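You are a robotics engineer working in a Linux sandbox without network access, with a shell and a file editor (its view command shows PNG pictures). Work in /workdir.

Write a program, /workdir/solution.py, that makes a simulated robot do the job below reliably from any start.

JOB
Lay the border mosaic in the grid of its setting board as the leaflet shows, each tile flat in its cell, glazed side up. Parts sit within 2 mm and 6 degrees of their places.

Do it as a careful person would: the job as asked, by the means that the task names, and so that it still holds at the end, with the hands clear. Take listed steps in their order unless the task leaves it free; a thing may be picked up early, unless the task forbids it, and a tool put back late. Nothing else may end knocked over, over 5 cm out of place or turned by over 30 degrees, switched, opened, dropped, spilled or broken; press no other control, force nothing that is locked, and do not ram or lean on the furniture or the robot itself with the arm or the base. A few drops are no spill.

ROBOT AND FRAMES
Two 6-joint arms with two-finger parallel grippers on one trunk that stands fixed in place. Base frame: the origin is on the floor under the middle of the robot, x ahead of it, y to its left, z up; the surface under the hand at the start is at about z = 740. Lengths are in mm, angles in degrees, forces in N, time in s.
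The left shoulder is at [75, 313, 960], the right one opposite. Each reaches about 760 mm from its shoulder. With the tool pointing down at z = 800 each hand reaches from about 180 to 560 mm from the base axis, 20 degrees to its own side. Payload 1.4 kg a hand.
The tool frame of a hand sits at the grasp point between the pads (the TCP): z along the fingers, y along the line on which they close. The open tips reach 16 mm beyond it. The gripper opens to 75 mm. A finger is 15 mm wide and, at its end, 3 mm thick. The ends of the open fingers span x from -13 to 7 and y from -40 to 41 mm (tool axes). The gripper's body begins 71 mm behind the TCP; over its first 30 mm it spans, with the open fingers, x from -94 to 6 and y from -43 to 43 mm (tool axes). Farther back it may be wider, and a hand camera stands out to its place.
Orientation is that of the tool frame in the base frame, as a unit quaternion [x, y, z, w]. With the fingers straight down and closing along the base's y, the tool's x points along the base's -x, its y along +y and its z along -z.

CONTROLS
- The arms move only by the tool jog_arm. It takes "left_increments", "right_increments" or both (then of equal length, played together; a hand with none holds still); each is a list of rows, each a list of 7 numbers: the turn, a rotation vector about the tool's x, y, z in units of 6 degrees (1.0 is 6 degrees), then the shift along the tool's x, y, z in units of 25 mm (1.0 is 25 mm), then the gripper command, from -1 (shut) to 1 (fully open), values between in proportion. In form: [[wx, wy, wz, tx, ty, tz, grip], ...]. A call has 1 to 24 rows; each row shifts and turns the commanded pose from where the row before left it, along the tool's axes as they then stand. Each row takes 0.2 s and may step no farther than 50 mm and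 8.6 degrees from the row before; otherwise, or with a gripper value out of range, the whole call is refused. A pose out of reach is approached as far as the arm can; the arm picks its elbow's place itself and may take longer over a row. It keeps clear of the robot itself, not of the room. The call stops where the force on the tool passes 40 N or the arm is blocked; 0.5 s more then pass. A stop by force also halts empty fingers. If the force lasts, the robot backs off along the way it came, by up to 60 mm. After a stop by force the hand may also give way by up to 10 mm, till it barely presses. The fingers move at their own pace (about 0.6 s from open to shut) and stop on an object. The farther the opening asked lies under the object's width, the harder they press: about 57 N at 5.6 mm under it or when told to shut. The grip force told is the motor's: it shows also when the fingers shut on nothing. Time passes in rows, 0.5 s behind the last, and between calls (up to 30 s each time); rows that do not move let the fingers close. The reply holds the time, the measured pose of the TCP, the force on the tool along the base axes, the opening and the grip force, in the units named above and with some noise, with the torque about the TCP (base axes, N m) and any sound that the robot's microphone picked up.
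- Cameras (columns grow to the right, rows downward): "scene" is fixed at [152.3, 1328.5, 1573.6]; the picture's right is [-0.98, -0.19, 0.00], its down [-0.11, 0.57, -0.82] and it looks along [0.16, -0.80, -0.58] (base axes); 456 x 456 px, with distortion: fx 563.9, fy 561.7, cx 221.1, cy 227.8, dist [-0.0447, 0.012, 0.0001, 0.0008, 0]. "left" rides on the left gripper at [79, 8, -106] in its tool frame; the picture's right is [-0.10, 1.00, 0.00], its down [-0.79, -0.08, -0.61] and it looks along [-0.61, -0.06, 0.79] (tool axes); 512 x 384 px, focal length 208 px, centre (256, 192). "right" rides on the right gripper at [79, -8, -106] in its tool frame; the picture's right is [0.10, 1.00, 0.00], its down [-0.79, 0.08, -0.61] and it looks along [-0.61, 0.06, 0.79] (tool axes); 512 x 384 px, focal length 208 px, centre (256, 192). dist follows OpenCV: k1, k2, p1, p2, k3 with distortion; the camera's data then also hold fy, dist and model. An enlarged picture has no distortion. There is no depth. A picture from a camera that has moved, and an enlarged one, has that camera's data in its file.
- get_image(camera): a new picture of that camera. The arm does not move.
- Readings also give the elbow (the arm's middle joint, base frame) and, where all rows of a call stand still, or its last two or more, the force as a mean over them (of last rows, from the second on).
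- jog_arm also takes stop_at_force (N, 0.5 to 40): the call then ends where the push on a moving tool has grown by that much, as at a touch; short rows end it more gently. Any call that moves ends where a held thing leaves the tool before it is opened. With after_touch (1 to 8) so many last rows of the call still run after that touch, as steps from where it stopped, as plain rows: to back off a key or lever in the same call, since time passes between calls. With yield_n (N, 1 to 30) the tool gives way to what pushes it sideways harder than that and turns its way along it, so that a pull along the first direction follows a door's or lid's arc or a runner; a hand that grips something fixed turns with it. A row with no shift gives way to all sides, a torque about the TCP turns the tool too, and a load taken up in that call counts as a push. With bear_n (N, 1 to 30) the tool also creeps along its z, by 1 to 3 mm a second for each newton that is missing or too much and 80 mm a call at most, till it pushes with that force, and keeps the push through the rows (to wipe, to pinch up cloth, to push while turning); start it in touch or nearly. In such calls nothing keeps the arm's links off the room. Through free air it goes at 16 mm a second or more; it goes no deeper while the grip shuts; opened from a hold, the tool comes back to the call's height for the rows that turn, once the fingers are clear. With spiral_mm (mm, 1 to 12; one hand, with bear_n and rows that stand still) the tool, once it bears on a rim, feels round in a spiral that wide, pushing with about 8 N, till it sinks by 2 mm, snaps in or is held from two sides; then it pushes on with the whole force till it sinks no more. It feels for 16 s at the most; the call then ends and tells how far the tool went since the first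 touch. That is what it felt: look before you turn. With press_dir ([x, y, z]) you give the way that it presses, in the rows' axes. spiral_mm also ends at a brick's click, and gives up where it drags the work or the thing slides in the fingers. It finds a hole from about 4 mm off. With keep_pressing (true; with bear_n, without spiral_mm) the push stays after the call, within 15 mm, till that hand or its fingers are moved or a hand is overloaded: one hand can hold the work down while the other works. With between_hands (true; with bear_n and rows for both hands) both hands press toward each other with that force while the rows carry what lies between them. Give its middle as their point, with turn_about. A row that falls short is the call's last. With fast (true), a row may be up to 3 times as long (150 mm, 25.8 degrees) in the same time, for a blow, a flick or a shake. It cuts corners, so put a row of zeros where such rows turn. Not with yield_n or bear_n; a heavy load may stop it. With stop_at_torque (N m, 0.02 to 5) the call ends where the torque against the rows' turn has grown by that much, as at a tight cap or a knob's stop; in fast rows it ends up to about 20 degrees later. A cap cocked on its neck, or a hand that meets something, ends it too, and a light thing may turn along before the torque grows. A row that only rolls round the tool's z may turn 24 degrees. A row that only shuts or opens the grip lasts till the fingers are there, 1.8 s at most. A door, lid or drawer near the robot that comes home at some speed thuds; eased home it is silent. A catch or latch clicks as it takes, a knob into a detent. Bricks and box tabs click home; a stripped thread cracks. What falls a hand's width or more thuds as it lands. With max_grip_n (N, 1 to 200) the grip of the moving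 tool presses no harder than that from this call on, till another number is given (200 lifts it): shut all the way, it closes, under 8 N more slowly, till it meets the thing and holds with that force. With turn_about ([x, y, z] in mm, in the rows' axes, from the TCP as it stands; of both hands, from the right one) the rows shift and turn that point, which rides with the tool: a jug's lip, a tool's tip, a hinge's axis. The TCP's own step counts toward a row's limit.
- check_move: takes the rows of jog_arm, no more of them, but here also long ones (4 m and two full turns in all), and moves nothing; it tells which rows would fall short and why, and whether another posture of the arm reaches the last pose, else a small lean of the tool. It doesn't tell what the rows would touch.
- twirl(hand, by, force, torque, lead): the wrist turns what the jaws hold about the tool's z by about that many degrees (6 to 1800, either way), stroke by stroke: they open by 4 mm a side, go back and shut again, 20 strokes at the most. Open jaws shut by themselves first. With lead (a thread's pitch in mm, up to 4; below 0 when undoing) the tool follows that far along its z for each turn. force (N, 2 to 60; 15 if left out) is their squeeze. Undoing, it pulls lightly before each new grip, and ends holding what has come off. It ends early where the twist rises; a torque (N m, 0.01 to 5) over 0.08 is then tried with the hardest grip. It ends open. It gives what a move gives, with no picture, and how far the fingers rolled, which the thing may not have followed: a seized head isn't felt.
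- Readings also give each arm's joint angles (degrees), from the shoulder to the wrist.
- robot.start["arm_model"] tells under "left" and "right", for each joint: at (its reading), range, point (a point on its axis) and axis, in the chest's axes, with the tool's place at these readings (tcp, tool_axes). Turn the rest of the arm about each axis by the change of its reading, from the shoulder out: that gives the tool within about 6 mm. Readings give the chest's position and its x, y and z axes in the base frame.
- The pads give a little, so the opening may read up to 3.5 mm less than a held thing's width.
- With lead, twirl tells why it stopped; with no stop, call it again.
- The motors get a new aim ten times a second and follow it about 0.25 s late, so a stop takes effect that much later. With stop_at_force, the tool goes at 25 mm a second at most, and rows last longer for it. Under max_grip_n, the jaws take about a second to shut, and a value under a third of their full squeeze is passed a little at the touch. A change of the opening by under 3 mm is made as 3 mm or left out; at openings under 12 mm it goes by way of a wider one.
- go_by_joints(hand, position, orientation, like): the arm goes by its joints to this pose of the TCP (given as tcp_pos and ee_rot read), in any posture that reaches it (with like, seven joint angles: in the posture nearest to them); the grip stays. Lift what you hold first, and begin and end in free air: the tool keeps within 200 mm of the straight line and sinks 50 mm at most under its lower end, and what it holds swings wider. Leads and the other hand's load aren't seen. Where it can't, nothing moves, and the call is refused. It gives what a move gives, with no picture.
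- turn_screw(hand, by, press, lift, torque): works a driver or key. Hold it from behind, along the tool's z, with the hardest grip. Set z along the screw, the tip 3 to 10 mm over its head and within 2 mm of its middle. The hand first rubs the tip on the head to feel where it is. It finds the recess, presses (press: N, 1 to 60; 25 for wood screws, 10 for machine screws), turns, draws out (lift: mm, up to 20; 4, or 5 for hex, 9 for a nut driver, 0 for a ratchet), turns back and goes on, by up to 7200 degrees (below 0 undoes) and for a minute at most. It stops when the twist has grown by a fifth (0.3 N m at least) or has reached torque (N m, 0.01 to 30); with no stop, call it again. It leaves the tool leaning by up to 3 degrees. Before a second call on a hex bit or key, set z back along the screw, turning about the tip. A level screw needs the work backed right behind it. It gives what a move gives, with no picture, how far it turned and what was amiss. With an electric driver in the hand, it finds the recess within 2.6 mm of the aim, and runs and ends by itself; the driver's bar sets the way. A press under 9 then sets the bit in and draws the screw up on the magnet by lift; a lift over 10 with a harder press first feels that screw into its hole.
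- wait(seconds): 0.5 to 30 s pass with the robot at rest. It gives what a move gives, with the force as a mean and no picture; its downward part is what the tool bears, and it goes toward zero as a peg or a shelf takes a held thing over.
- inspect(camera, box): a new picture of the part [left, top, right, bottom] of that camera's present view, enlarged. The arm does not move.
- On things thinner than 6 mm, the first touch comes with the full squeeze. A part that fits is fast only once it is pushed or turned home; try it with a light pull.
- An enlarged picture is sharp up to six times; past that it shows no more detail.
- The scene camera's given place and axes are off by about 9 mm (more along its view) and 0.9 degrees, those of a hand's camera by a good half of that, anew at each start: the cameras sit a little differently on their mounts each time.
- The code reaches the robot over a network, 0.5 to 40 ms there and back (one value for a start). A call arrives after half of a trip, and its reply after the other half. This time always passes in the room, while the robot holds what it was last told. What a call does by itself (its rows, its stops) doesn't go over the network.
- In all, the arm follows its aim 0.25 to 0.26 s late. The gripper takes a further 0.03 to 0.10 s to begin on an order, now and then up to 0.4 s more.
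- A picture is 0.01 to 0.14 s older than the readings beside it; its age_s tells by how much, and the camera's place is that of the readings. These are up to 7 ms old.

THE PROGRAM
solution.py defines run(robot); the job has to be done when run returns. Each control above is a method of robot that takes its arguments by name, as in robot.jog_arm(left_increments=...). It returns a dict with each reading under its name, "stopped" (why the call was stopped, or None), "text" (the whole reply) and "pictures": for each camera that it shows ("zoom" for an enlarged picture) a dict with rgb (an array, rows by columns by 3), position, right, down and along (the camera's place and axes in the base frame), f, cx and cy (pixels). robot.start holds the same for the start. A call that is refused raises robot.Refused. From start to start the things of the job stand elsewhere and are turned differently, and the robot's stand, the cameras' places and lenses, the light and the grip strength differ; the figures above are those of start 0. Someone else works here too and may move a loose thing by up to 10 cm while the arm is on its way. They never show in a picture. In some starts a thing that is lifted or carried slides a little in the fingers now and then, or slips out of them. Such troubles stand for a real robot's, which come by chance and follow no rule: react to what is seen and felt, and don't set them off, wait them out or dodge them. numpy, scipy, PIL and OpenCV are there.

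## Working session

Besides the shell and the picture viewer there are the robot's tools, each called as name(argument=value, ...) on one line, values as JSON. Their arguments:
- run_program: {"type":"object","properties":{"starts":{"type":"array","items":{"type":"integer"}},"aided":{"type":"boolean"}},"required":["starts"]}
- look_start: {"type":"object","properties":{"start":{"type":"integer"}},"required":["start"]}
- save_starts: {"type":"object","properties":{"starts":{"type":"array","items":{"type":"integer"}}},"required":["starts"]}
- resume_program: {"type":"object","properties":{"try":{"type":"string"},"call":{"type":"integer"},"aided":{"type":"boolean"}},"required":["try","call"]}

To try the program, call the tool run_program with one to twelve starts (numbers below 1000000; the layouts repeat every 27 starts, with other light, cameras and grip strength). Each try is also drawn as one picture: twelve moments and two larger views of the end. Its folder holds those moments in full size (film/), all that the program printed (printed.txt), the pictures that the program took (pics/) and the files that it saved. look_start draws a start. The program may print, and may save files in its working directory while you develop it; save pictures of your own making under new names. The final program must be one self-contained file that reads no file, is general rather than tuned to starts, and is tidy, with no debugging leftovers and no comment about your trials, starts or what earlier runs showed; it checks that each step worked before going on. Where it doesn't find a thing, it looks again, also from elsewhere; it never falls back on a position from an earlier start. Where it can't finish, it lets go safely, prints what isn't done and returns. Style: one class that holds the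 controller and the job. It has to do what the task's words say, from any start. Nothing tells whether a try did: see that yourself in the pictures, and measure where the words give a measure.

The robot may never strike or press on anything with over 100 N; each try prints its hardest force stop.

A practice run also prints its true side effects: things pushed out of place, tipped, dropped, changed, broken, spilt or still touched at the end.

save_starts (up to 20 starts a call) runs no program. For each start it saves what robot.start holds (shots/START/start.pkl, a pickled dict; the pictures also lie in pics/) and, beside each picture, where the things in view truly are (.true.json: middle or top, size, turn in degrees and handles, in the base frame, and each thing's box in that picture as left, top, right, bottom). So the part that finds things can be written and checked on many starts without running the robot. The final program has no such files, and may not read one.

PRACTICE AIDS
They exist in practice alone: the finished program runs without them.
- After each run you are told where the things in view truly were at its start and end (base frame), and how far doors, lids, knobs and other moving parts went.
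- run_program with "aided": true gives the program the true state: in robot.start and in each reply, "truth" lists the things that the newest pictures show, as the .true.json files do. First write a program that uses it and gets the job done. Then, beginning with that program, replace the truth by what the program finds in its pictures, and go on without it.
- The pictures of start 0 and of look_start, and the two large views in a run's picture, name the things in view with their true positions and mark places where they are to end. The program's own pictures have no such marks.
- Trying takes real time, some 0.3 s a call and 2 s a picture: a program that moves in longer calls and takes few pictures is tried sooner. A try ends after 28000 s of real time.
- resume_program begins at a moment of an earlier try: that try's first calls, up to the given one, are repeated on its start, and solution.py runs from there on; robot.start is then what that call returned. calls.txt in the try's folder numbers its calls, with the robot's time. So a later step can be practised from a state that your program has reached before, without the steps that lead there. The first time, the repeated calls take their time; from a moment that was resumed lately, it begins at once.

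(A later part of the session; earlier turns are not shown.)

run_program(starts=[0,9])

```text
start 0: the program ran to its end; ended at 700 s after 663 calls; force stops 0; side effects: none; picture: runs/011_start0/film.png
truly, at the start (base frame, mm): wide bar tile middle [304.0, -132.0, 745.0], turned 87.0 degrees; lozenge tile middle [479.0, -101.0, 745.0], turned -88.0 degrees; narrow bar tile middle [426.0, 580.0, 745.0], turned -11.0 degrees; narrow bar tile middle [502.0, 66.0, 745.0], turned -178.0 degrees; corner tile middle [402.0, -4.0, 745.0], turned 153.0 degrees; corner tile middle [542.0, -12.0, 745.0], turned 125.0 degrees; corner tile middle [308.0, 497.0, 745.0], turned -77.0 degrees; corner tile middle [427.0, 662.0, 745.0], turned -29.0 degrees; pencil tile middle [235.0, 115.0, 747.0], turned 118.0 degrees; pencil tile middle [467.0, 144.0, 747.0], turned -88.0 degrees; wide bar tile middle [335.0, 662.0, 745.0], turned -96.0 degrees; lozenge tile middle [657.0, 494.0, 745.0], turned -165.0 degrees; narrow bar tile middle [233.0, -39.0, 745.0], turned -52.0 degrees; narrow bar tile middle [390.0, -138.0, 745.0], turned 100.0 degrees; corner tile middle [507.0, 548.0, 745.0], turned 48.0 degrees; corner tile middle [559.0, 473.0, 745.0], turned 52.0 degrees
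truly, at the end (base frame, mm): wide bar tile middle [358.0, 234.0, 770.0], turned -90.0 degrees; lozenge tile middle [358.0, 326.0, 767.0], turned -90.0 degrees; narrow bar tile middle [358.0, 278.0, 767.0], turned 90.0 degrees; narrow bar tile middle [502.0, 66.0, 745.0], turned -178.0 degrees; corner tile middle [341.0, 307.0, 767.0], turned 90.0 degrees; corner tile middle [341.0, 165.0, 767.0], turned 90.0 degrees; corner tile middle [374.0, 306.0, 767.0], turned -90.0 degrees; corner tile middle [341.0, 204.0, 767.0], turned 90.0 degrees; pencil tile middle [235.0, 115.0, 747.0], turned 118.0 degrees; pencil tile middle [315.0, 330.0, 785.0], turned 91.0 degrees; wide bar tile middle [358.0, 377.0, 767.0], turned 90.0 degrees; lozenge tile middle [657.0, 494.0, 745.0], turned -165.0 degrees; narrow bar tile middle [233.0, -39.0, 745.0], turned -52.0 degrees; narrow bar tile middle [390.0, -138.0, 745.0], turned 100.0 degrees; corner tile middle [375.0, 345.0, 767.0], turned -90.0 degrees; corner tile middle [375.0, 204.0, 767.0], turned -90.0 degrees
Traceback (most recent call last):
  File "solution.py", line 1181, in run
    try: main(SPY)
         ~~~~^^^^^
  File "solution.py", line 1201, in main
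    try: m.advance(kind)
         ~~~~~~~~~^^^^^^
  File "solution.py", line 1133, in advance
    tile = min((tile for tile in self.tiles if tile.kind is kind), key=lambda tile: norm(tile.pose[:3, 3] - point))
ValueError: min() iterable argument is empty

calls 663 sim 700.0 real 1080 cpu 33

start 9: the program ran to its end; ended at 127 s after 120 calls; force stops 0; side effects: none; picture: runs/011_start9/film.png
truly, at the start (base frame, mm): wide bar tile middle [428.0, -317.0, 745.0], turned -130.0 degrees; lozenge tile middle [604.0, -160.0, 745.0], turned -128.0 degrees; narrow bar tile middle [495.0, 176.0, 745.0], turned 97.0 degrees; narrow bar tile middle [326.0, -306.0, 745.0], turned -101.0 degrees; corner tile middle [245.0, 113.0, 745.0], turned -38.0 degrees; corner tile middle [540.0, -287.0, 745.0], turned 166.0 degrees; corner tile middle [413.0, 353.0, 745.0], turned -97.0 degrees; corner tile middle [455.0, 509.0, 745.0], turned 30.0 degrees; pencil tile middle [518.0, 8.0, 747.0], turned 59.0 degrees; pencil tile middle [237.0, -39.0, 747.0], turned -65.0 degrees; wide bar tile middle [313.0, 480.0, 745.0], turned 132.0 degrees; lozenge tile middle [307.0, 567.0, 745.0], turned 50.0 degrees; narrow bar tile middle [399.0, -211.0, 745.0], turned 177.0 degrees; narrow bar tile middle [350.0, -116.0, 745.0], turned 172.0 degrees; corner tile middle [463.0, 637.0, 745.0], turned 85.0 degrees; corner tile middle [562.0, 445.0, 745.0], turned -113.0 degrees
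truly, at the end (base frame, mm): wide bar tile middle [428.0, -317.0, 745.0], turned -130.0 degrees; lozenge tile middle [292.0, -78.0, 745.0], turned -65.0 degrees; narrow bar tile middle [495.0, 176.0, 745.0], turned 97.0 degrees; narrow bar tile middle [326.0, -306.0, 745.0], turned -101.0 degrees; corner tile middle [245.0, 113.0, 745.0], turned -38.0 degrees; corner tile middle [540.0, -287.0, 745.0], turned 166.0 degrees; corner tile middle [455.0, 509.0, 745.0], turned 30.0 degrees; pencil tile middle [518.0, 8.0, 747.0], turned 59.0 degrees; pencil tile middle [236.0, -39.0, 747.0], turned -67.0 degrees; lozenge tile middle [356.0, 225.0, 770.0], turned 90.0 degrees; narrow bar tile middle [399.0, -211.0, 745.0], turned 177.0 degrees; narrow bar tile middle [350.0, -116.0, 745.0], turned 172.0 degrees; corner tile middle [463.0, 637.0, 745.0], turned 85.0 degrees; corner tile middle [562.0, 445.0, 745.0], turned -113.0 degrees; corner tile middle [489.0, -110.0, 745.0], turned 96.0 degrees; corner tile middle [214.0, 340.0, 745.0], turned 50.0 degrees
Traceback (most recent call last):
  File "solution.py", line 1181, in run
    try: main(SPY)
         ~~~~^^^^^
  File "solution.py", line 1201, in main
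    try: m.advance(kind)
         ~~~~~~~~~^^^^^^
  File "solution.py", line 1133, in advance
    tile = min((tile for tile in self.tiles if tile.kind is kind), key=lambda tile: norm(tile.pose[:3, 3] - point))
ValueError: min() iterable argument is empty

calls 120 sim 127.1 real 207 cpu 13
```

```bash
cd /workdir; ls; wc -l src/*.py dev/*.py; cat build.sh; cat src/a_geom.py
```

```text
build.sh
dev
pics
runs
shots
solution.py
src
start0
  173 src/a_geom.py
  291 src/b_vision.py
  156 src/c_arm.py
  531 src/d_ctrl.py
   48 dev/base.py
  107 dev/boardfit0.py
   45 dev/calfit.py
   36 dev/dbg.py
   40 dev/e10.py
   21 dev/e11.py
   46 dev/e9.py
   34 dev/kin.py
   19 dev/lash.py
   34 dev/lib.py
    8 dev/micro.py
   15 dev/sheet.py
   14 dev/t1.py
    8 dev/t2.py
   15 dev/t3.py
   12 dev/t4.py
   67 dev/vis0.py
 1720 total
#!/bin/bash
cd /workdir; cat src/[a-y]_*.py dev/dbg.py "$@" > solution.py; python3 -m pyflakes solution.py 2>/dev/null; python3 -c "import solution"
"""Lays the border mosaic into the grid of its setting board.

Lengths are in mm and angles in degrees. Poses are 4 x 4 matrices. The frame of a tile sits in the
middle of its underside; that of the board in the middle of its grid, with x along it and z up.
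"""
from itertools import product
from types import SimpleNamespace as Record

import cv2
import numpy as np
from numpy.linalg import inv, norm
from scipy.ndimage import gaussian_filter1d, map_coordinates, maximum_filter1d
from scipy.optimize import least_squares
from scipy.spatial.transform import Rotation


# ------------------------------------------------------------------------------------ geometry

def pose(rotation=np.eye(3), position=(0, 0, 0)):
    matrix = np.eye(4)
    matrix[:3, :3], matrix[:3, 3] = rotation, np.ravel(position)
    return matrix


def shift(x=0, y=0, z=0):
    return pose(position=(x, y, z))


def turn(axis, angle):
    c, s = np.cos(np.radians(angle)), np.sin(np.radians(angle))
    i, j = {"x": (1, 2), "y": (2, 0), "z": (0, 1)}[axis]
    matrix = np.eye(4)
    matrix[i, i], matrix[i, j], matrix[j, i], matrix[j, j] = c, -s, s, c
    return matrix


def to_vector(matrix):
    """A pose as its position and rotation vector."""
    return np.r_[matrix[:3, 3], Rotation.from_matrix(matrix[:3, :3]).as_rotvec(degrees=True)]


def from_vector(vector):
    return pose(cv2.Rodrigues(np.radians(vector[3:]))[0], vector[:3])


def apply(matrix, points):
    return np.asarray(points) @ matrix[:3, :3].T + matrix[:3, 3]


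def unit(vectors):
    return vectors / (norm(vectors, axis=-1, keepdims=True) + 1e-12)


def heading(vector):
    return np.degrees(np.arctan2(vector[1], vector[0]))


def slope(matrix):
    """The angle between a frame's z and the vertical."""
    return np.degrees(np.arccos(np.clip(matrix[2, 2], -1, 1)))


def level(matrix, z):
    """The frame laid flat at height z."""
    return shift(*matrix[:2, 3], z) @ turn("z", heading(matrix[:, 0]))


def at_height(points, z):
    return np.c_[points, np.full(len(points), z)]


def outward(outline):
    """The outward normals of the sides of a counter-clockwise outline."""
    along = unit(np.roll(outline, -1, 0) - outline)
    return np.c_[along[:, 1], -along[:, 0]]


def inset(outline, margin):
    after = outward(outline)
    before = np.roll(after, 1, 0)
    return outline - margin * (before + after) / (1 + (before * after).sum(1))[:, None]


def rectangle(length, width):
    return np.array([[-1, -1], [1, -1], [1, 1], [-1, 1]]) * [length / 2, width / 2]


def project(view, points):
    """The pixels of points that are given in the camera's frame."""
    return view.centre + view.f * points[..., :2] / np.maximum(points[..., 2:], 1)


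def backproject(view, eye, pixels, z):
    """Where the rays through these pixels meet the height z."""
    rays = at_height((np.reshape(pixels, (-1, 2)) - view.centre) / view.f, 1) @ eye[:3, :3].T
    return eye[:3, 3] + rays * ((z - eye[2, 3]) / np.minimum(rays[:, 2], -1e-3))[:, None]


def sample(channel, pixels):
    return map_coordinates(channel, [pixels[..., 1] - 0.5, pixels[..., 0] - 0.5], order=1, mode="nearest")


def in_picture(view, pixels, margin):
    return ((pixels > margin) & (pixels < np.array(view.rgb.shape[1::-1]) - margin)).all(-1)


# ------------------------------------------------------------------------------------ the mosaic

JOINT, RIB_WIDTH, RIB_HEIGHT, BOARD_THICKNESS = 3.0, 1.4, 3.0, 23.5
PLAY = (JOINT - RIB_WIDTH) / 2
GRID, BOARD = (282.0, 97.0), (322.0, 137.0)
BISCUIT, INLAY = 2.2, 0.47


def tile_kind(name, colour, cell, height=11.0, bevel=1.2, turns=(0, 180)):
    """A kind of tile, from the middle lines of the ribs round its cell."""
    cell = np.array(cell, float)
    outline = inset(cell, JOINT / 2)
    moments = cv2.moments(outline.astype(np.float32))
    middle = np.array([moments["m10"], moments["m01"]]) / moments["m00"]
    outline = outline - middle
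    rings = np.array([at_height(inset(outline, margin), z) for margin, z in
                      ((0, 0), (0, BISCUIT), (0, height - bevel), (0.293 * bevel, height - 0.293 * bevel),
                       (bevel, height))])
    return Record(name=name, colour=colour, cell=cell - middle, middle=middle, outline=outline, rings=rings,
                  height=height, shallow=min(height - bevel - 3, 6.5), turns=turns,
                  radius=norm(outline, axis=1).max())


LOZENGE = tile_kind("lozenge", "black", [(24, 0), (0, 33.5), (-24, 0), (0, -33.5)])
WHITE = tile_kind("white corner", "white", [(24, 0), (0, -33.5), (38, -33.5), (38, 0)], turns=(0,))
YELLOW = tile_kind("yellow corner", "yellow", [(24, 0), (38, 0), (38, 33.5), (0, 33.5)], turns=(0,))
WIDE = tile_kind("wide bar", "blue", rectangle(27, 67))
NARROW = tile_kind("narrow bar", "grey", rectangle(19, 67))
PENCIL = tile_kind("pencil", "black", rectangle(141, 15), height=14.0, bevel=5.0)

# The leaflet's steps in their order: the kind of tile, and x, y and turn of each of its cells.
STEPS = [(LOZENGE, [(-76, 0, 0), (65, 0, 0)]),
         (WHITE, list(product((-76, 65), [0], (0, 180)))),
         (YELLOW, list(product((-76, 65), [0], (0, 180)))),
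         (WIDE, [(-127.5, 0, 0), (13.5, 0, 0)]),
         (NARROW, [(-28.5, 0, 0), (-9.5, 0, 0), (112.5, 0, 0), (131.5, 0, 0)]),
         (PENCIL, list(product((-70.5, 70.5), (-41, 41), [0])))]
KINDS = [kind for kind, _ in STEPS]


def make_cells():
    return [Record(kind=kind, pose=shift(x, y) @ turn("z", angle) @ shift(*kind.middle), tile=None)
            for kind, places in STEPS for x, y, angle in places]


def rib_samples():
    """Points on the middle lines of the ribs, away from crossings, and the ribs' directions."""
    points, directions = [], []
    for cell in make_cells():
        corners = apply(cell.pose, at_height(cell.kind.cell, RIB_HEIGHT / 2))
        for a, b in zip(corners, np.roll(corners, -1, 0)):
            for distance in np.arange(0, norm(b - a), 0.5):
                points.append(a + unit(b - a) * distance)
                directions.append(unit(b - a))
    points, directions = np.array(points), np.array(directions)
    free, kept = np.ones(len(points), bool), []
    for i in range(len(points)):
        if free[i]:
            distance = norm(points - points[i], axis=1)
            if (abs(directions[distance < 4] @ directions[i]) > 0.99).all():
                kept.append(i)
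                free &= distance > 2.4
    return points[kept], directions[kept]


RIB_POINTS, RIB_DIRECTIONS = rib_samples()
```

```bash
cd /workdir; cat src/b_vision.py
```

```text
# ------------------------------------------------------------------------------------ fitting

def hidden_by(kind, tile, eye, points):
    """Which points lie behind or in a tile, seen from the point eye."""
    local = inv(tile)
    eye, rays = apply(local, eye), apply(local, points) - apply(local, eye)
    sides = outward(kind.outline)
    normals = np.r_[at_height(sides, 0), [[0, 0, 1], [0, 0, -1]]]
    limits = np.r_[(sides * kind.outline).sum(1), kind.height, 0]
    speed = rays @ normals.T + 1e-12
    when = (limits - normals @ eye) / speed
    enter, leave = np.where(speed < 0, when, 0).max(1), np.where(speed > 0, when, 1).min(1)
    return enter < np.minimum(leave, 1)


def across(view, seen, points, directions):
    """For points on lines of a thing: pixels, the lines' directions and normals, pixels per mm."""
    local = apply(seen, points)
    pixels = project(view, local)
    along = unit(project(view, apply(seen, points + 0.1 * directions)) - pixels)
    return pixels, along, along[:, ::-1] * [-1, 1], view.f / np.maximum(local[:, 2], 1)


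def pixel_jacobian(view, seen, points, normals):
    """How far the points' pixels go along the normals as the thing moves in its own frame."""
    local = apply(seen, points)
    pull = np.c_[normals, -(normals * local[:, :2]).sum(1) / local[:, 2]] * view.f / local[:, 2:] @ seen[:3, :3]
    return np.c_[pull, np.radians(np.cross(points, pull))]


def adjust(view, seen, points, normals, targets, weights, noise, prior, spread):
    """Moves a thing's pose in the camera till its points lie on the lines found in the picture.

    Returns the pose, the misses in pixels and the pose's covariance in the thing's own frame.
    """
    stiffness = np.diag(1 / np.square(spread))
    for _ in range(4):
        miss = targets - (project(view, apply(seen, points)) * normals).sum(1)
        jacobian = pixel_jacobian(view, seen, points, normals)
        weight = weights / noise ** 2 / (1 + (miss / noise) ** 2) ** 2
        covariance = inv(jacobian.T @ (jacobian * weight[:, None]) + stiffness)
        step = covariance @ (jacobian.T @ (miss * weight) + stiffness @ to_vector(inv(seen) @ prior))
        seen = seen @ from_vector(step)
    return seen, miss, covariance


def orange(view):
    return (view.rgb[..., 0] - view.rgb[..., 1]) / (view.rgb[..., 0] + 25) > 0.15


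def fit_ribs(view, seen, spread, reaches, visible=slice(None), pivot=(0, 0, 0), prior=None):
    """Refines the board's pose in the camera on its ribs, searching less far round by round."""
    redness = view.rgb[..., 0] - view.rgb[..., 1]
    points, directions = RIB_POINTS[visible] - pivot, RIB_DIRECTIONS[visible]
    prior = (seen if prior is None else prior) @ shift(*pivot)
    seen = seen @ shift(*pivot)
    for reach in reaches:
        pixels, along, normals, scale = across(view, seen, points, directions)
        offsets = np.linspace(-1, 1, 41) * ((reach + 1.7) * scale + 1.5)[:, None]
        line = pixels[:, None] + offsets[..., None] * normals[:, None]
        profile = sum(sample(redness, line + (k * scale[:, None] * along)[:, None]) for k in (-0.7, 0, 0.7)) / 3
        floor = np.percentile(profile, 15, axis=1, keepdims=True)
        peak = profile.max(1, keepdims=True) - floor
        mass = np.clip((profile - floor) / (peak + 1e-3) - 0.25, 0, 0.4)
        shown = in_picture(view, pixels, 6)
        good = shown & (peak[:, 0] > 15) & (mass[:, 0] == 0) & (mass[:, -1] == 0)
        if good.sum() < 8:
            return None
        targets = (pixels * normals).sum(1) + (mass * offsets).sum(1) / (mass.sum(1) + 1e-9)
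        seen, miss, covariance = adjust(view, seen, points[good], normals[good], targets[good], 1.0,
                                        0.25 * reach * scale[good] + 0.1, prior, spread)
    matched = (abs(miss) < 0.25 * scale[good] + 0.15).sum()
    return Record(pose=seen @ shift(*-np.array(pivot)), matched=matched, share=matched / shown.sum(),
                  covariance=covariance)


def search_ribs(view, seen, reach):
    """The board's pose in the camera, from a guess that may be off by reach."""
    distance = cv2.distanceTransform((~orange(view)).astype(np.uint8), cv2.DIST_L2, 3)
    steps = np.arange(-reach, reach + 1, 2.0)
    moves = at_height(np.array(list(product(steps, steps))), 0)
    guesses = []
    for angle, z in product((-4, -2, 0, 2, 4), (-reach / 2, 0, reach / 2)):
        turned = seen @ turn("z", angle) @ shift(z=z)
        local = apply(turned, RIB_POINTS[::4] + moves[:, None])
        pixels = project(view, local)
        near = np.maximum(1 - sample(distance, pixels) * local[..., 2] / view.f / 3, 0)
        scores = (near * in_picture(view, pixels, 0)).sum(1)
        guesses.append((scores.max(), turned @ shift(*moves[scores.argmax()])))
    guesses.sort(key=lambda guess: -guess[0])
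    fits = [fit_ribs(view, guess, [10, 10, 10, 3, 3, 3], (4, 4, 3, 3, 2, 1.5, 1, 1)) for _, guess in guesses[:3]]
    return max(filter(None, fits), key=lambda fit: fit.matched, default=None)


def grid_pixels(view):
    """The pixels of the largest orange thing in a picture."""
    mask = orange(view)
    count, labels = cv2.connectedComponents(cv2.dilate(mask.astype(np.uint8), np.ones((5, 5))))
    rows, columns = np.nonzero(mask & (labels == np.bincount(labels[mask], minlength=count).argmax()))
    return np.c_[columns, rows] + 0.5


def find_grid(view, eye, z):
    """The board's pose in a camera that sees all four corners of the grid."""
    pixels = grid_pixels(view)
    if len(pixels) < 200:
        return None
    points = backproject(view, eye, pixels, z)[:, :2]
    _, size, angle = cv2.minAreaRect(points.astype(np.float32))
    lens = np.array([[view.f, 0, view.centre[0]], [0, view.f, view.centre[1]], [0, 0, 1]])
    fits = []
    for flip in (0, 180):
        local = points @ turn("z", angle + flip + 90 * (size[1] > size[0]))[:2, :2]
        corners = pixels[(local @ rectangle(2, 2).T).argmax(0)]
        model = at_height(rectangle(*GRID), RIB_HEIGHT / 2)
        _, rotation, position = cv2.solvePnP(model, corners, lens, None, flags=cv2.SOLVEPNP_SQPNP)
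        fits.append(search_ribs(view, pose(cv2.Rodrigues(rotation)[0], position), 6))
    best = max(filter(None, fits), key=lambda fit: fit.matched, default=None)
    return best if best and best.matched > 0.7 * len(RIB_POINTS) else None


def finger_apex(view, near, radius):
    """The pixel of the end of the dark finger that reaches up to within radius of the pixel near."""
    brightness = cv2.GaussianBlur(view.rgb.max(2), (0, 0), 0.8)
    height, width = brightness.shape
    left, right = np.clip([near[0] - radius, near[0] + radius], 0, width).astype(int)
    top, bottom = np.clip([near[1] - radius, near[1] + 2 * radius], 0, height).astype(int)
    patch = brightness[top:bottom, left:right]
    limit = (np.percentile(patch[-10:], 5) + np.median(patch[:len(patch) // 3])) / 2
    count, labels = cv2.connectedComponents((patch < limit).astype(np.uint8))
    finger = labels == 1 + np.bincount(labels[-1], minlength=count + 1)[1:].argmax()
    rows, columns = np.nonzero(finger)
    if len(rows) < 100 or rows.min() == 0:
        return None
    end = rows < rows.min() + 0.008 * view.f
    return np.array([left + columns[end].mean(), top + rows[end].mean()]) + 0.5


def tile_edges(kind, view, seen):
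    """Middles, directions and half lengths of short pieces of the edges that a camera sees of a tile."""
    eye, rings, edges = inv(seen)[:3, 3], kind.rings, []
    rise = np.diff(rings, axis=0)
    facing = (unit(np.cross(np.roll(rings[1:], -1, 1) - rings[1:], rise)) * unit(eye - rings[1:])).sum(2)
    for i, j in zip(range(4), (1, 2, 3, 0)):
        pixels, _, normals, _ = across(view, seen, rings[:, [i, j]].mean(1), unit(rings[:, j] - rings[:, i]))
        places = []
        for ring, place, shown in zip(rings, pixels @ normals[0], [*(facing[:, i] > 0), True]):
            if shown and all(abs(place - other) > 2.5 for other in places):
                places.append(place)
                edges.append((ring[i], ring[j]))
        if max(facing[0, i], facing[0, j]) > 0.1:
            edges.append((rings[0, j], rings[2, j]))
        if kind is LOZENGE:
            edges.append(tuple(at_height(kind.outline[[i, j]] * INLAY, kind.height)))
    pieces = []
    for a, b in edges:
        count = int(np.ceil(norm(b - a) / 5))
        half = (norm(b - a) - 1) / count / 2
        pieces += [(*(a + unit(b - a) * (0.5 + (2 * k + 1) * half)), *unit(b - a), half) for k in range(count)]
    pieces = np.array(pieces)
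    return pieces[:, :3], pieces[:, 3:6], pieces[:, 6]


def edge_candidates(view, seen, points, directions, halves, reach):
    """The strongest steps in colour across each piece of an edge: offsets in pixels and strengths."""
    _, _, normals, scale = across(view, seen, points, directions)
    spread = np.linspace(-0.85, 0.85, 7)[:, None, None] * halves[:, None] * directions
    offsets = np.arange(-1, 1, 0.5 / (reach * scale.max() + 3)) * (reach * scale.max() + 3)
    line = project(view, apply(seen, points + spread))[:, :, None] + offsets[:, None] * normals[:, None]
    profile = np.stack([sample(view.rgb[..., c], line).mean(0) for c in range(3)], -1)
    step = 2 * gaussian_filter1d(profile, 1.6, axis=1, order=1, mode="nearest")
    step = np.sqrt((step ** 2).mean(-1) + 4 * step.var(-1))
    before, middle, after = step[:, :-2], step[:, 1:-1], step[:, 2:]
    peaks = np.where((middle > before) & (middle >= after), middle, 0)
    places = offsets[1:-1] + 0.25 * (before - after) / np.minimum(before - 2 * middle + after, -1e-6)
    halo = peaks < 0.3 * maximum_filter1d(peaks, 15, axis=1)
    peaks = np.where(halo, 0, peaks)
    best = np.argsort(-peaks, axis=1)[:, :8]
    peaks = np.take_along_axis(peaks, best, 1)
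    return np.take_along_axis(places, best, 1), peaks ** 2 / (peaks ** 2 + 9)


def fit_tile(view, kind, prior, spread, blocked, neighbours=()):
    """A tile's pose in the camera, from its edges and a prior pose with its spread in six directions."""
    spread, seen, random = np.array(spread, float), prior, np.random.default_rng(0)
    stiffness = np.diag(1 / spread ** 2)
    for share, starts in ((1.0, 150), (0.3, 40), (0.0, 1)):
        points, directions, halves = tile_edges(kind, view, seen)
        pixels = project(view, apply(seen, points))
        usable = in_picture(view, pixels, 8) & (sample(blocked, pixels) == 0)
        for other, place in neighbours:
            usable &= ~hidden_by(other, place, np.zeros(3), apply(seen, points))
        if usable.sum() < 8:
            return Record(pose=prior, score=0, covariance=inv(stiffness))
        points, directions, halves = points[usable], directions[usable], halves[usable]
        _, _, normals, scale = across(view, seen, points, directions)
        jacobian = pixel_jacobian(view, seen, points, normals)
        reach = 0.6 + 2.2 * share * (norm(jacobian * spread, axis=1) / scale).max()
        places, strength = edge_candidates(view, seen, points, directions, halves, reach)
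        home = to_vector(inv(seen) @ prior)
        trials = random.normal(size=(starts, 6)) * spread * share * np.linspace(0, 1.2, starts)[:, None]
        for blur in np.geomspace(0.14 + 0.5 * share, 0.12, 8):
            noise = np.hypot(blur * scale, 0.3)
            miss = places - (trials @ jacobian.T)[..., None]
            match = strength * np.exp(-0.5 * (miss / noise[:, None]) ** 2)
            weight = match / (match.sum(2, keepdims=True) + 0.25) / noise[:, None] ** 2
            system = np.einsum("sn,ni,nj->sij", weight.sum(2), jacobian, jacobian, optimize=True) + stiffness
            pull = (weight * miss).sum(2) @ jacobian + (home - trials) @ stiffness
            trials = trials + np.linalg.solve(system, pull[..., None])[..., 0]
        support = match.max(2).sum(1)
        best = (support - 0.5 * (((trials - home) / spread) ** 2).sum(1)).argmax()
        seen = seen @ from_vector(trials[best])
    return Record(pose=seen, score=support[best] / len(points), covariance=inv(system[best]))


# ------------------------------------------------------------------------------------ colours

# For each surface, against the table round it: log(G/R), log(G/B), and the range of log(G).
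SURFACES = {"table": (0, 0, -0.45, 0.4), "board": (-0.09, -0.10, -0.45, 0.05), "rib": (-0.6, 0.35, -1.0, 0.0),
            "white": (-0.08, -0.11, 0.15, 0.9), "yellow": (-0.18, 0.15, -0.1, 0.6), "blue": (0.07, -0.29, -0.3, 0.4),
            "grey": (-0.03, -0.145, -0.4, 0.1), "black": (-0.07, -0.13, -3.0, -0.55)}


def log_colours(rgb, blur):
    red, green, blue = np.log(cv2.GaussianBlur(rgb, (0, 0), blur) + 4).transpose(2, 0, 1)
    return np.dstack([green - red, green - blue, green])


def table_colour(rgb, blocked):
    """The table's colour in a camera: a set step greener than the grey of the fingers."""
    colours = log_colours(rgb, 1.5)
    guess = np.median(colours[blocked > 0], axis=0) + [0.09, 0.10, 0]
    for _ in range(3):
        alike = (norm(colours[..., :2] - guess[:2], axis=2) < 0.04) & (blocked == 0)
        guess = np.median(colours[alike], axis=0) if alike.sum() > 2000 else guess
    return guess


def classify(view, table, blocked):
    """A mask for each kind of surface; the blocked pixels are in none."""
    colours = log_colours(view.rgb, 0.7 * np.sqrt(view.f / 208)) - table.astype(np.float32)
    green = ((norm(colours[..., :2], axis=2) < 0.04) & (blocked == 0)).astype(np.float32)
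    small = cv2.resize(np.dstack([green * colours[..., 2], green]), None, fx=0.125, fy=0.125,
                       interpolation=cv2.INTER_AREA)
    light, weight = cv2.resize(cv2.GaussianBlur(small, (0, 0), view.f / 80), green.shape[::-1]).transpose(2, 0, 1)
    light = colours[..., 2] - light / (weight + 0.01)
    misfit = [(colours[..., 0] - a) ** 2 + (colours[..., 1] - b) ** 2 + ((light - np.clip(light, low, high)) / 3) ** 2
              for a, b, low, high in SURFACES.values()]
    nearest = np.argmin(misfit, axis=0)
    return {name: (nearest == i) & (blocked == 0) for i, name in enumerate(SURFACES)}


def from_above(view, eye, image, origin, size, step):
    """An image as seen from straight above, on a raster that starts at the frame origin."""
    lens = np.array([[view.f, 0, view.centre[0] - 0.5], [0, view.f, view.centre[1] - 0.5], [0, 0, 1]])
    warp = lens @ (inv(eye) @ origin)[:3, [0, 1, 3]] * [step, step, 1]
    flat = cv2.warpPerspective(image.astype(np.float32), warp, size, flags=cv2.INTER_LINEAR | cv2.WARP_INVERSE_MAP)
    return flat * (warp[2, 0] * np.arange(size[0]) + warp[2, 1] * np.arange(size[1])[:, None] + warp[2, 2] > 0)


def match_tile(view, eye, masks, kind, near, reach, ground="table"):
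    """The flat pose within reach of the point near in which a tile's shape best covers its colour."""
    step, colour = 1.5, masks[kind.colour]
    half = int((kind.radius + 16) / step)
    middle = half + int(reach / step)
    origin, size = shift(*near) @ shift(-middle * step, -middle * step, kind.height), (2 * middle + 1,) * 2
    inside, around = (from_above(view, eye, mask, origin, size, step) for mask in (colour, masks[ground]))
    ray = near - eye[:3, 3]
    foot = ray[:2] * kind.height / ray[2] * 0.7

    def stamp(points):
        image = np.zeros((2 * half + 1,) * 2, np.uint8)
        hull = cv2.convexHull(np.int32((points / step + half) * 16))
        return cv2.fillConvexPoly(image, hull, 1, shift=4).astype(np.float32)

    best = Record(score=-1)
    for angle in np.arange(0, 360 / len(kind.turns), 180 / kind.radius):
        top = kind.outline @ turn("z", -angle)[:2, :2]
        face, whole = stamp(inset(top, 1)), stamp(np.r_[top, top + foot])
        if kind is LOZENGE:
            face -= stamp(top * INLAY * 1.1)
        ring = cv2.dilate(whole, np.ones((9, 9))) - whole
        scores = cv2.matchTemplate(inside, face / face.sum() - 1.5 * ring / ring.sum(), cv2.TM_CCORR)
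        row, column = np.unravel_index(scores.argmax(), scores.shape)
        if scores.max() > best.score:
            place = apply(origin, [(column + half) * step, (row + half) * step, -kind.height])
            free = (around[row:row + 2 * half + 1, column:column + 2 * half + 1] * ring).sum() / ring.sum()
            best = Record(score=scores.max(), pose=shift(*place) @ turn("z", angle), free=free)
    return best
```

```bash
cd /workdir; cat src/c_arm.py
```

```text
# ------------------------------------------------------------------------------------ the arm

DOWN = pose(np.diag([-1.0, 1.0, -1.0]))
FINGER_REACH, FULL_OPENING = 16.0, 75.0


def read_pose(reply, side):
    return pose(Rotation.from_quat(reply[side + "_ee_rot"]).as_matrix(), reply[side + "_tcp_pos"])


def camera_pose(picture):
    axes = np.array([picture["right"], picture["down"], picture["along"]]).T
    return pose(Rotation.from_matrix(axes).as_matrix(), picture["position"])


def make_arm(start, side):
    """An arm with its links, as complex numbers (radius, height) at pitch zero, and its state.

    Its joints here are: bearing, shoulder, elbow, wrist pitch, wrist yaw and roll.
    """
    model, used = start["arm_model"][side], [0, 1, 3, 4, 5, 6]
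    at, limits = np.array(model["at"])[used], np.array(model["range"])[used]
    points = np.array(model["point"])[used] + start["chest position"]
    axes = np.array(model["axis"])[used]
    tool = pose(Rotation.from_matrix(np.transpose(model["tool_axes"])).as_matrix(),
                np.add(model["tcp"], start["chest position"]))
    wrist = points[4] + axes[4] * ((points[5] - points[4]) @ axes[4])
    chain = apply(turn("z", -at[0] * axes[0, 2]), np.array([*points[1:4], wrist]) - points[0]) @ [1, 0, 1j]
    limits[0], limits[4] = np.sort(limits[0] * axes[0, 2]), limits[4] - 90
    read = read_pose(start, side)
    return Record(side=side, base=points[0], shoulder=chain[0], limits=limits, wrist=apply(inv(tool), wrist),
                  links=np.diff(chain) * np.exp(1j * np.radians(np.cumsum(at[1:4]))),
                  mount=inv(read) @ camera_pose(start["pictures"][side]), errors=np.zeros(12),
                  command=read, read=read, opening=FULL_OPENING, width=start[side + "_width"], force=np.zeros(3),
                  finger_marks=[])


def forward(arm, joints):
    pitch = np.cumsum(joints[1:4])
    wrist = arm.shoulder + (arm.links * np.exp(-1j * np.radians(pitch))).sum()
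    return (shift(*arm.base) @ turn("z", joints[0]) @ shift(wrist.real, 0, wrist.imag) @ turn("y", pitch[2] - 180)
            @ turn("x", joints[4]) @ turn("z", joints[5]) @ DOWN @ shift(*-arm.wrist))


def inverse(arm, tool):
    """The joints for a pose of the tool; the elbow is straight where the pose is too far."""
    offset = apply(tool, arm.wrist) - arm.base
    bearing = heading(offset)
    r = turn("z", -bearing) @ tool @ DOWN
    pitch = 180 + np.degrees(np.arctan2(r[0, 2], r[2, 2]))
    yaw, roll = np.degrees([np.arcsin(np.clip(-r[1, 2], -1, 1)), np.arctan2(r[1, 0], r[1, 1])])
    upper, fore, hand = arm.links
    span = norm(offset[:2]) + 1j * offset[2] - arm.shoulder - hand * np.exp(-1j * np.radians(pitch))
    bend = np.arccos(np.clip((abs(span) ** 2 - abs(upper) ** 2 - abs(fore) ** 2) / (2 * abs(upper * fore)), -1, 1))
    elbow = bend + np.angle(fore / upper)
    shoulder, elbow = np.degrees([np.angle((upper + fore * np.exp(-1j * elbow)) / span), elbow])
    return np.array([bearing, shoulder, elbow, pitch - shoulder - elbow, yaw, roll])


def true_tool(arm, read=None):
    """Where the tool truly is when the motors read this pose."""
    return forward(arm, inverse(arm, arm.read if read is None else read) + arm.errors[:6])


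def true_mount(arm):
    return arm.mount @ from_vector(arm.errors[6:])


def motor_joints(arm, tool):
    return inverse(arm, tool) - arm.errors[:6]


def joint_room(arm, tool):
    """How far the joint nearest to its limit is from it; the arm is never quite stretched."""
    joints = motor_joints(arm, tool)
    return min((joints - arm.limits[:, 0]).min(), (arm.limits[:, 1] - joints).min(), joints[2] - 18)


def hand_pose(tip, yaw, lean=0):
    """The tool with the middle of its fingertips at tip, leaning the way its camera looks."""
    return shift(*tip) @ turn("z", yaw) @ turn("y", -lean) @ DOWN @ shift(z=-FINGER_REACH)


def tip_of(tool):
    return apply(tool, [0, 0, FINGER_REACH])


# A finger in slices: z, x from and to, and its thickness, in the tool's frame.
FINGER = np.array([[16, -6, 5, 3], [13, -9.5, 6, 3.5], [-4, -26, 6.5, 7.5], [-30, -50, 7, 19], [-55, -75, 7, 35]])


def finger_corners(opening, side):
    return np.array([[(x, side * (opening / 2 + y), z) for x, y in ((a, 0), (b, 0), (b, thick), (a, thick))]
                     for z, a, b, thick in FINGER])


def gripper_mask(view, margin=1.0):
    """The pixels that the hand's own gripper covers."""
    body = np.array(list(product((-94, 12), (-60, 60), (-53, -85))))
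    fingers = [finger_corners(view.width, side) for side in (-1, 1)]
    mask = np.zeros(view.rgb.shape[:2], np.uint8)
    for part in [body] + [finger[i:i + 2].reshape(-1, 3) for finger in fingers for i in range(len(FINGER) - 1)]:
        grown = (part[:, None] + margin * np.r_[np.eye(3), -np.eye(3)]).reshape(-1, 3)
        cv2.fillConvexPoly(mask, cv2.convexHull(np.int32(project(view, apply(inv(true_mount(view.arm)), grown)))), 1)
    return mask


def gripper_points(opening):
    """Points all over the fingers, the gripper's body, the camera and the wrist."""
    heights = np.array([16, 13, 10, 7, 4, 0, -6, -14, -30, -55])
    slices = np.array([np.interp(-heights, -FINGER[:, 0], column) for column in FINGER.T]).T
    fingers = [(x, side * (opening / 2 + y), z) for z, a, b, thick in slices
               for x, side, y in product(np.linspace(a, b, 5), (-1, 1), (0, thick))]
    return np.array([*fingers, *product((-94, -44, 6), (-45, 0, 45), (-71, -101)),
                     *product((65, 105), (-25, 25), (-95, -135)), *product((-125, 0), (-45, 45), (-150, -260))])


def make_grasps(kind):
    """The ways to hold a tile between two parallel sides, the best ones first."""
    grasps, sides = [], outward(kind.outline)
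    for i, normal in enumerate(sides):
        near, far = (np.roll(kind.outline, -k, 0)[:2] for k in (i, i + 2))
        width, along = (near[0] - far[0]) @ normal, normal[::-1] * [1, -1]
        if normal @ sides[i - 2] > -0.999 or width > FULL_OPENING - 10:
            continue
        middle = np.median(np.r_[near, far] @ along) * along + (near[0] @ normal - width / 2) * normal
        for height, lean, slide in product((3.5, kind.shallow), (0, 10, -10, 20, 30, 40), (0, 3, 6)):
            if slide and (len(kind.turns) > 1 or height == kind.shallow):
                continue
            tool = hand_pose([*middle + slide * np.sign(middle @ along) * along, 0], heading(along), lean)
            tool = tool @ shift(1.5 - lean / 10)
            tool = shift(z=height - apply(tool, finger_corners(width, 1)[0])[:, 2].min()) @ tool
            opening = min(width + 16, FULL_OPENING)
            grasps.append(Record(pose=tool, width=width, opening=opening, lean=lean, height=height,
                                 cost=height + abs(lean) / 5 + slide / 10,
                                 opened=np.r_[gripper_points(opening), gripper_points(width + 4)],
                                 loosened=np.r_[gripper_points(width + 6), gripper_points(width - 1)]))
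    return sorted(grasps, key=lambda grasp: grasp.cost)


GRASPS = {kind.name: make_grasps(kind) for kind in KINDS}


def outside(outline, frame, points):
    """How far points lie outside an outline that is given in a frame, seen from above."""
    sides = outward(outline)
    return (apply(inv(level(frame, 0)), points)[..., :2] @ sides.T - (sides * outline).sum(1)).max(-1)


def overhang(kind, tile):
    """How far a tile, whose pose is given in its cell's frame, is beyond its place at the worst side."""
    moved = apply(tile, kind.rings[0])[:, :2] - kind.outline
    sides = outward(kind.outline)
    return max((moved * sides).sum(1).max(), (np.roll(moved, -1, 0) * sides).sum(1).max())
```

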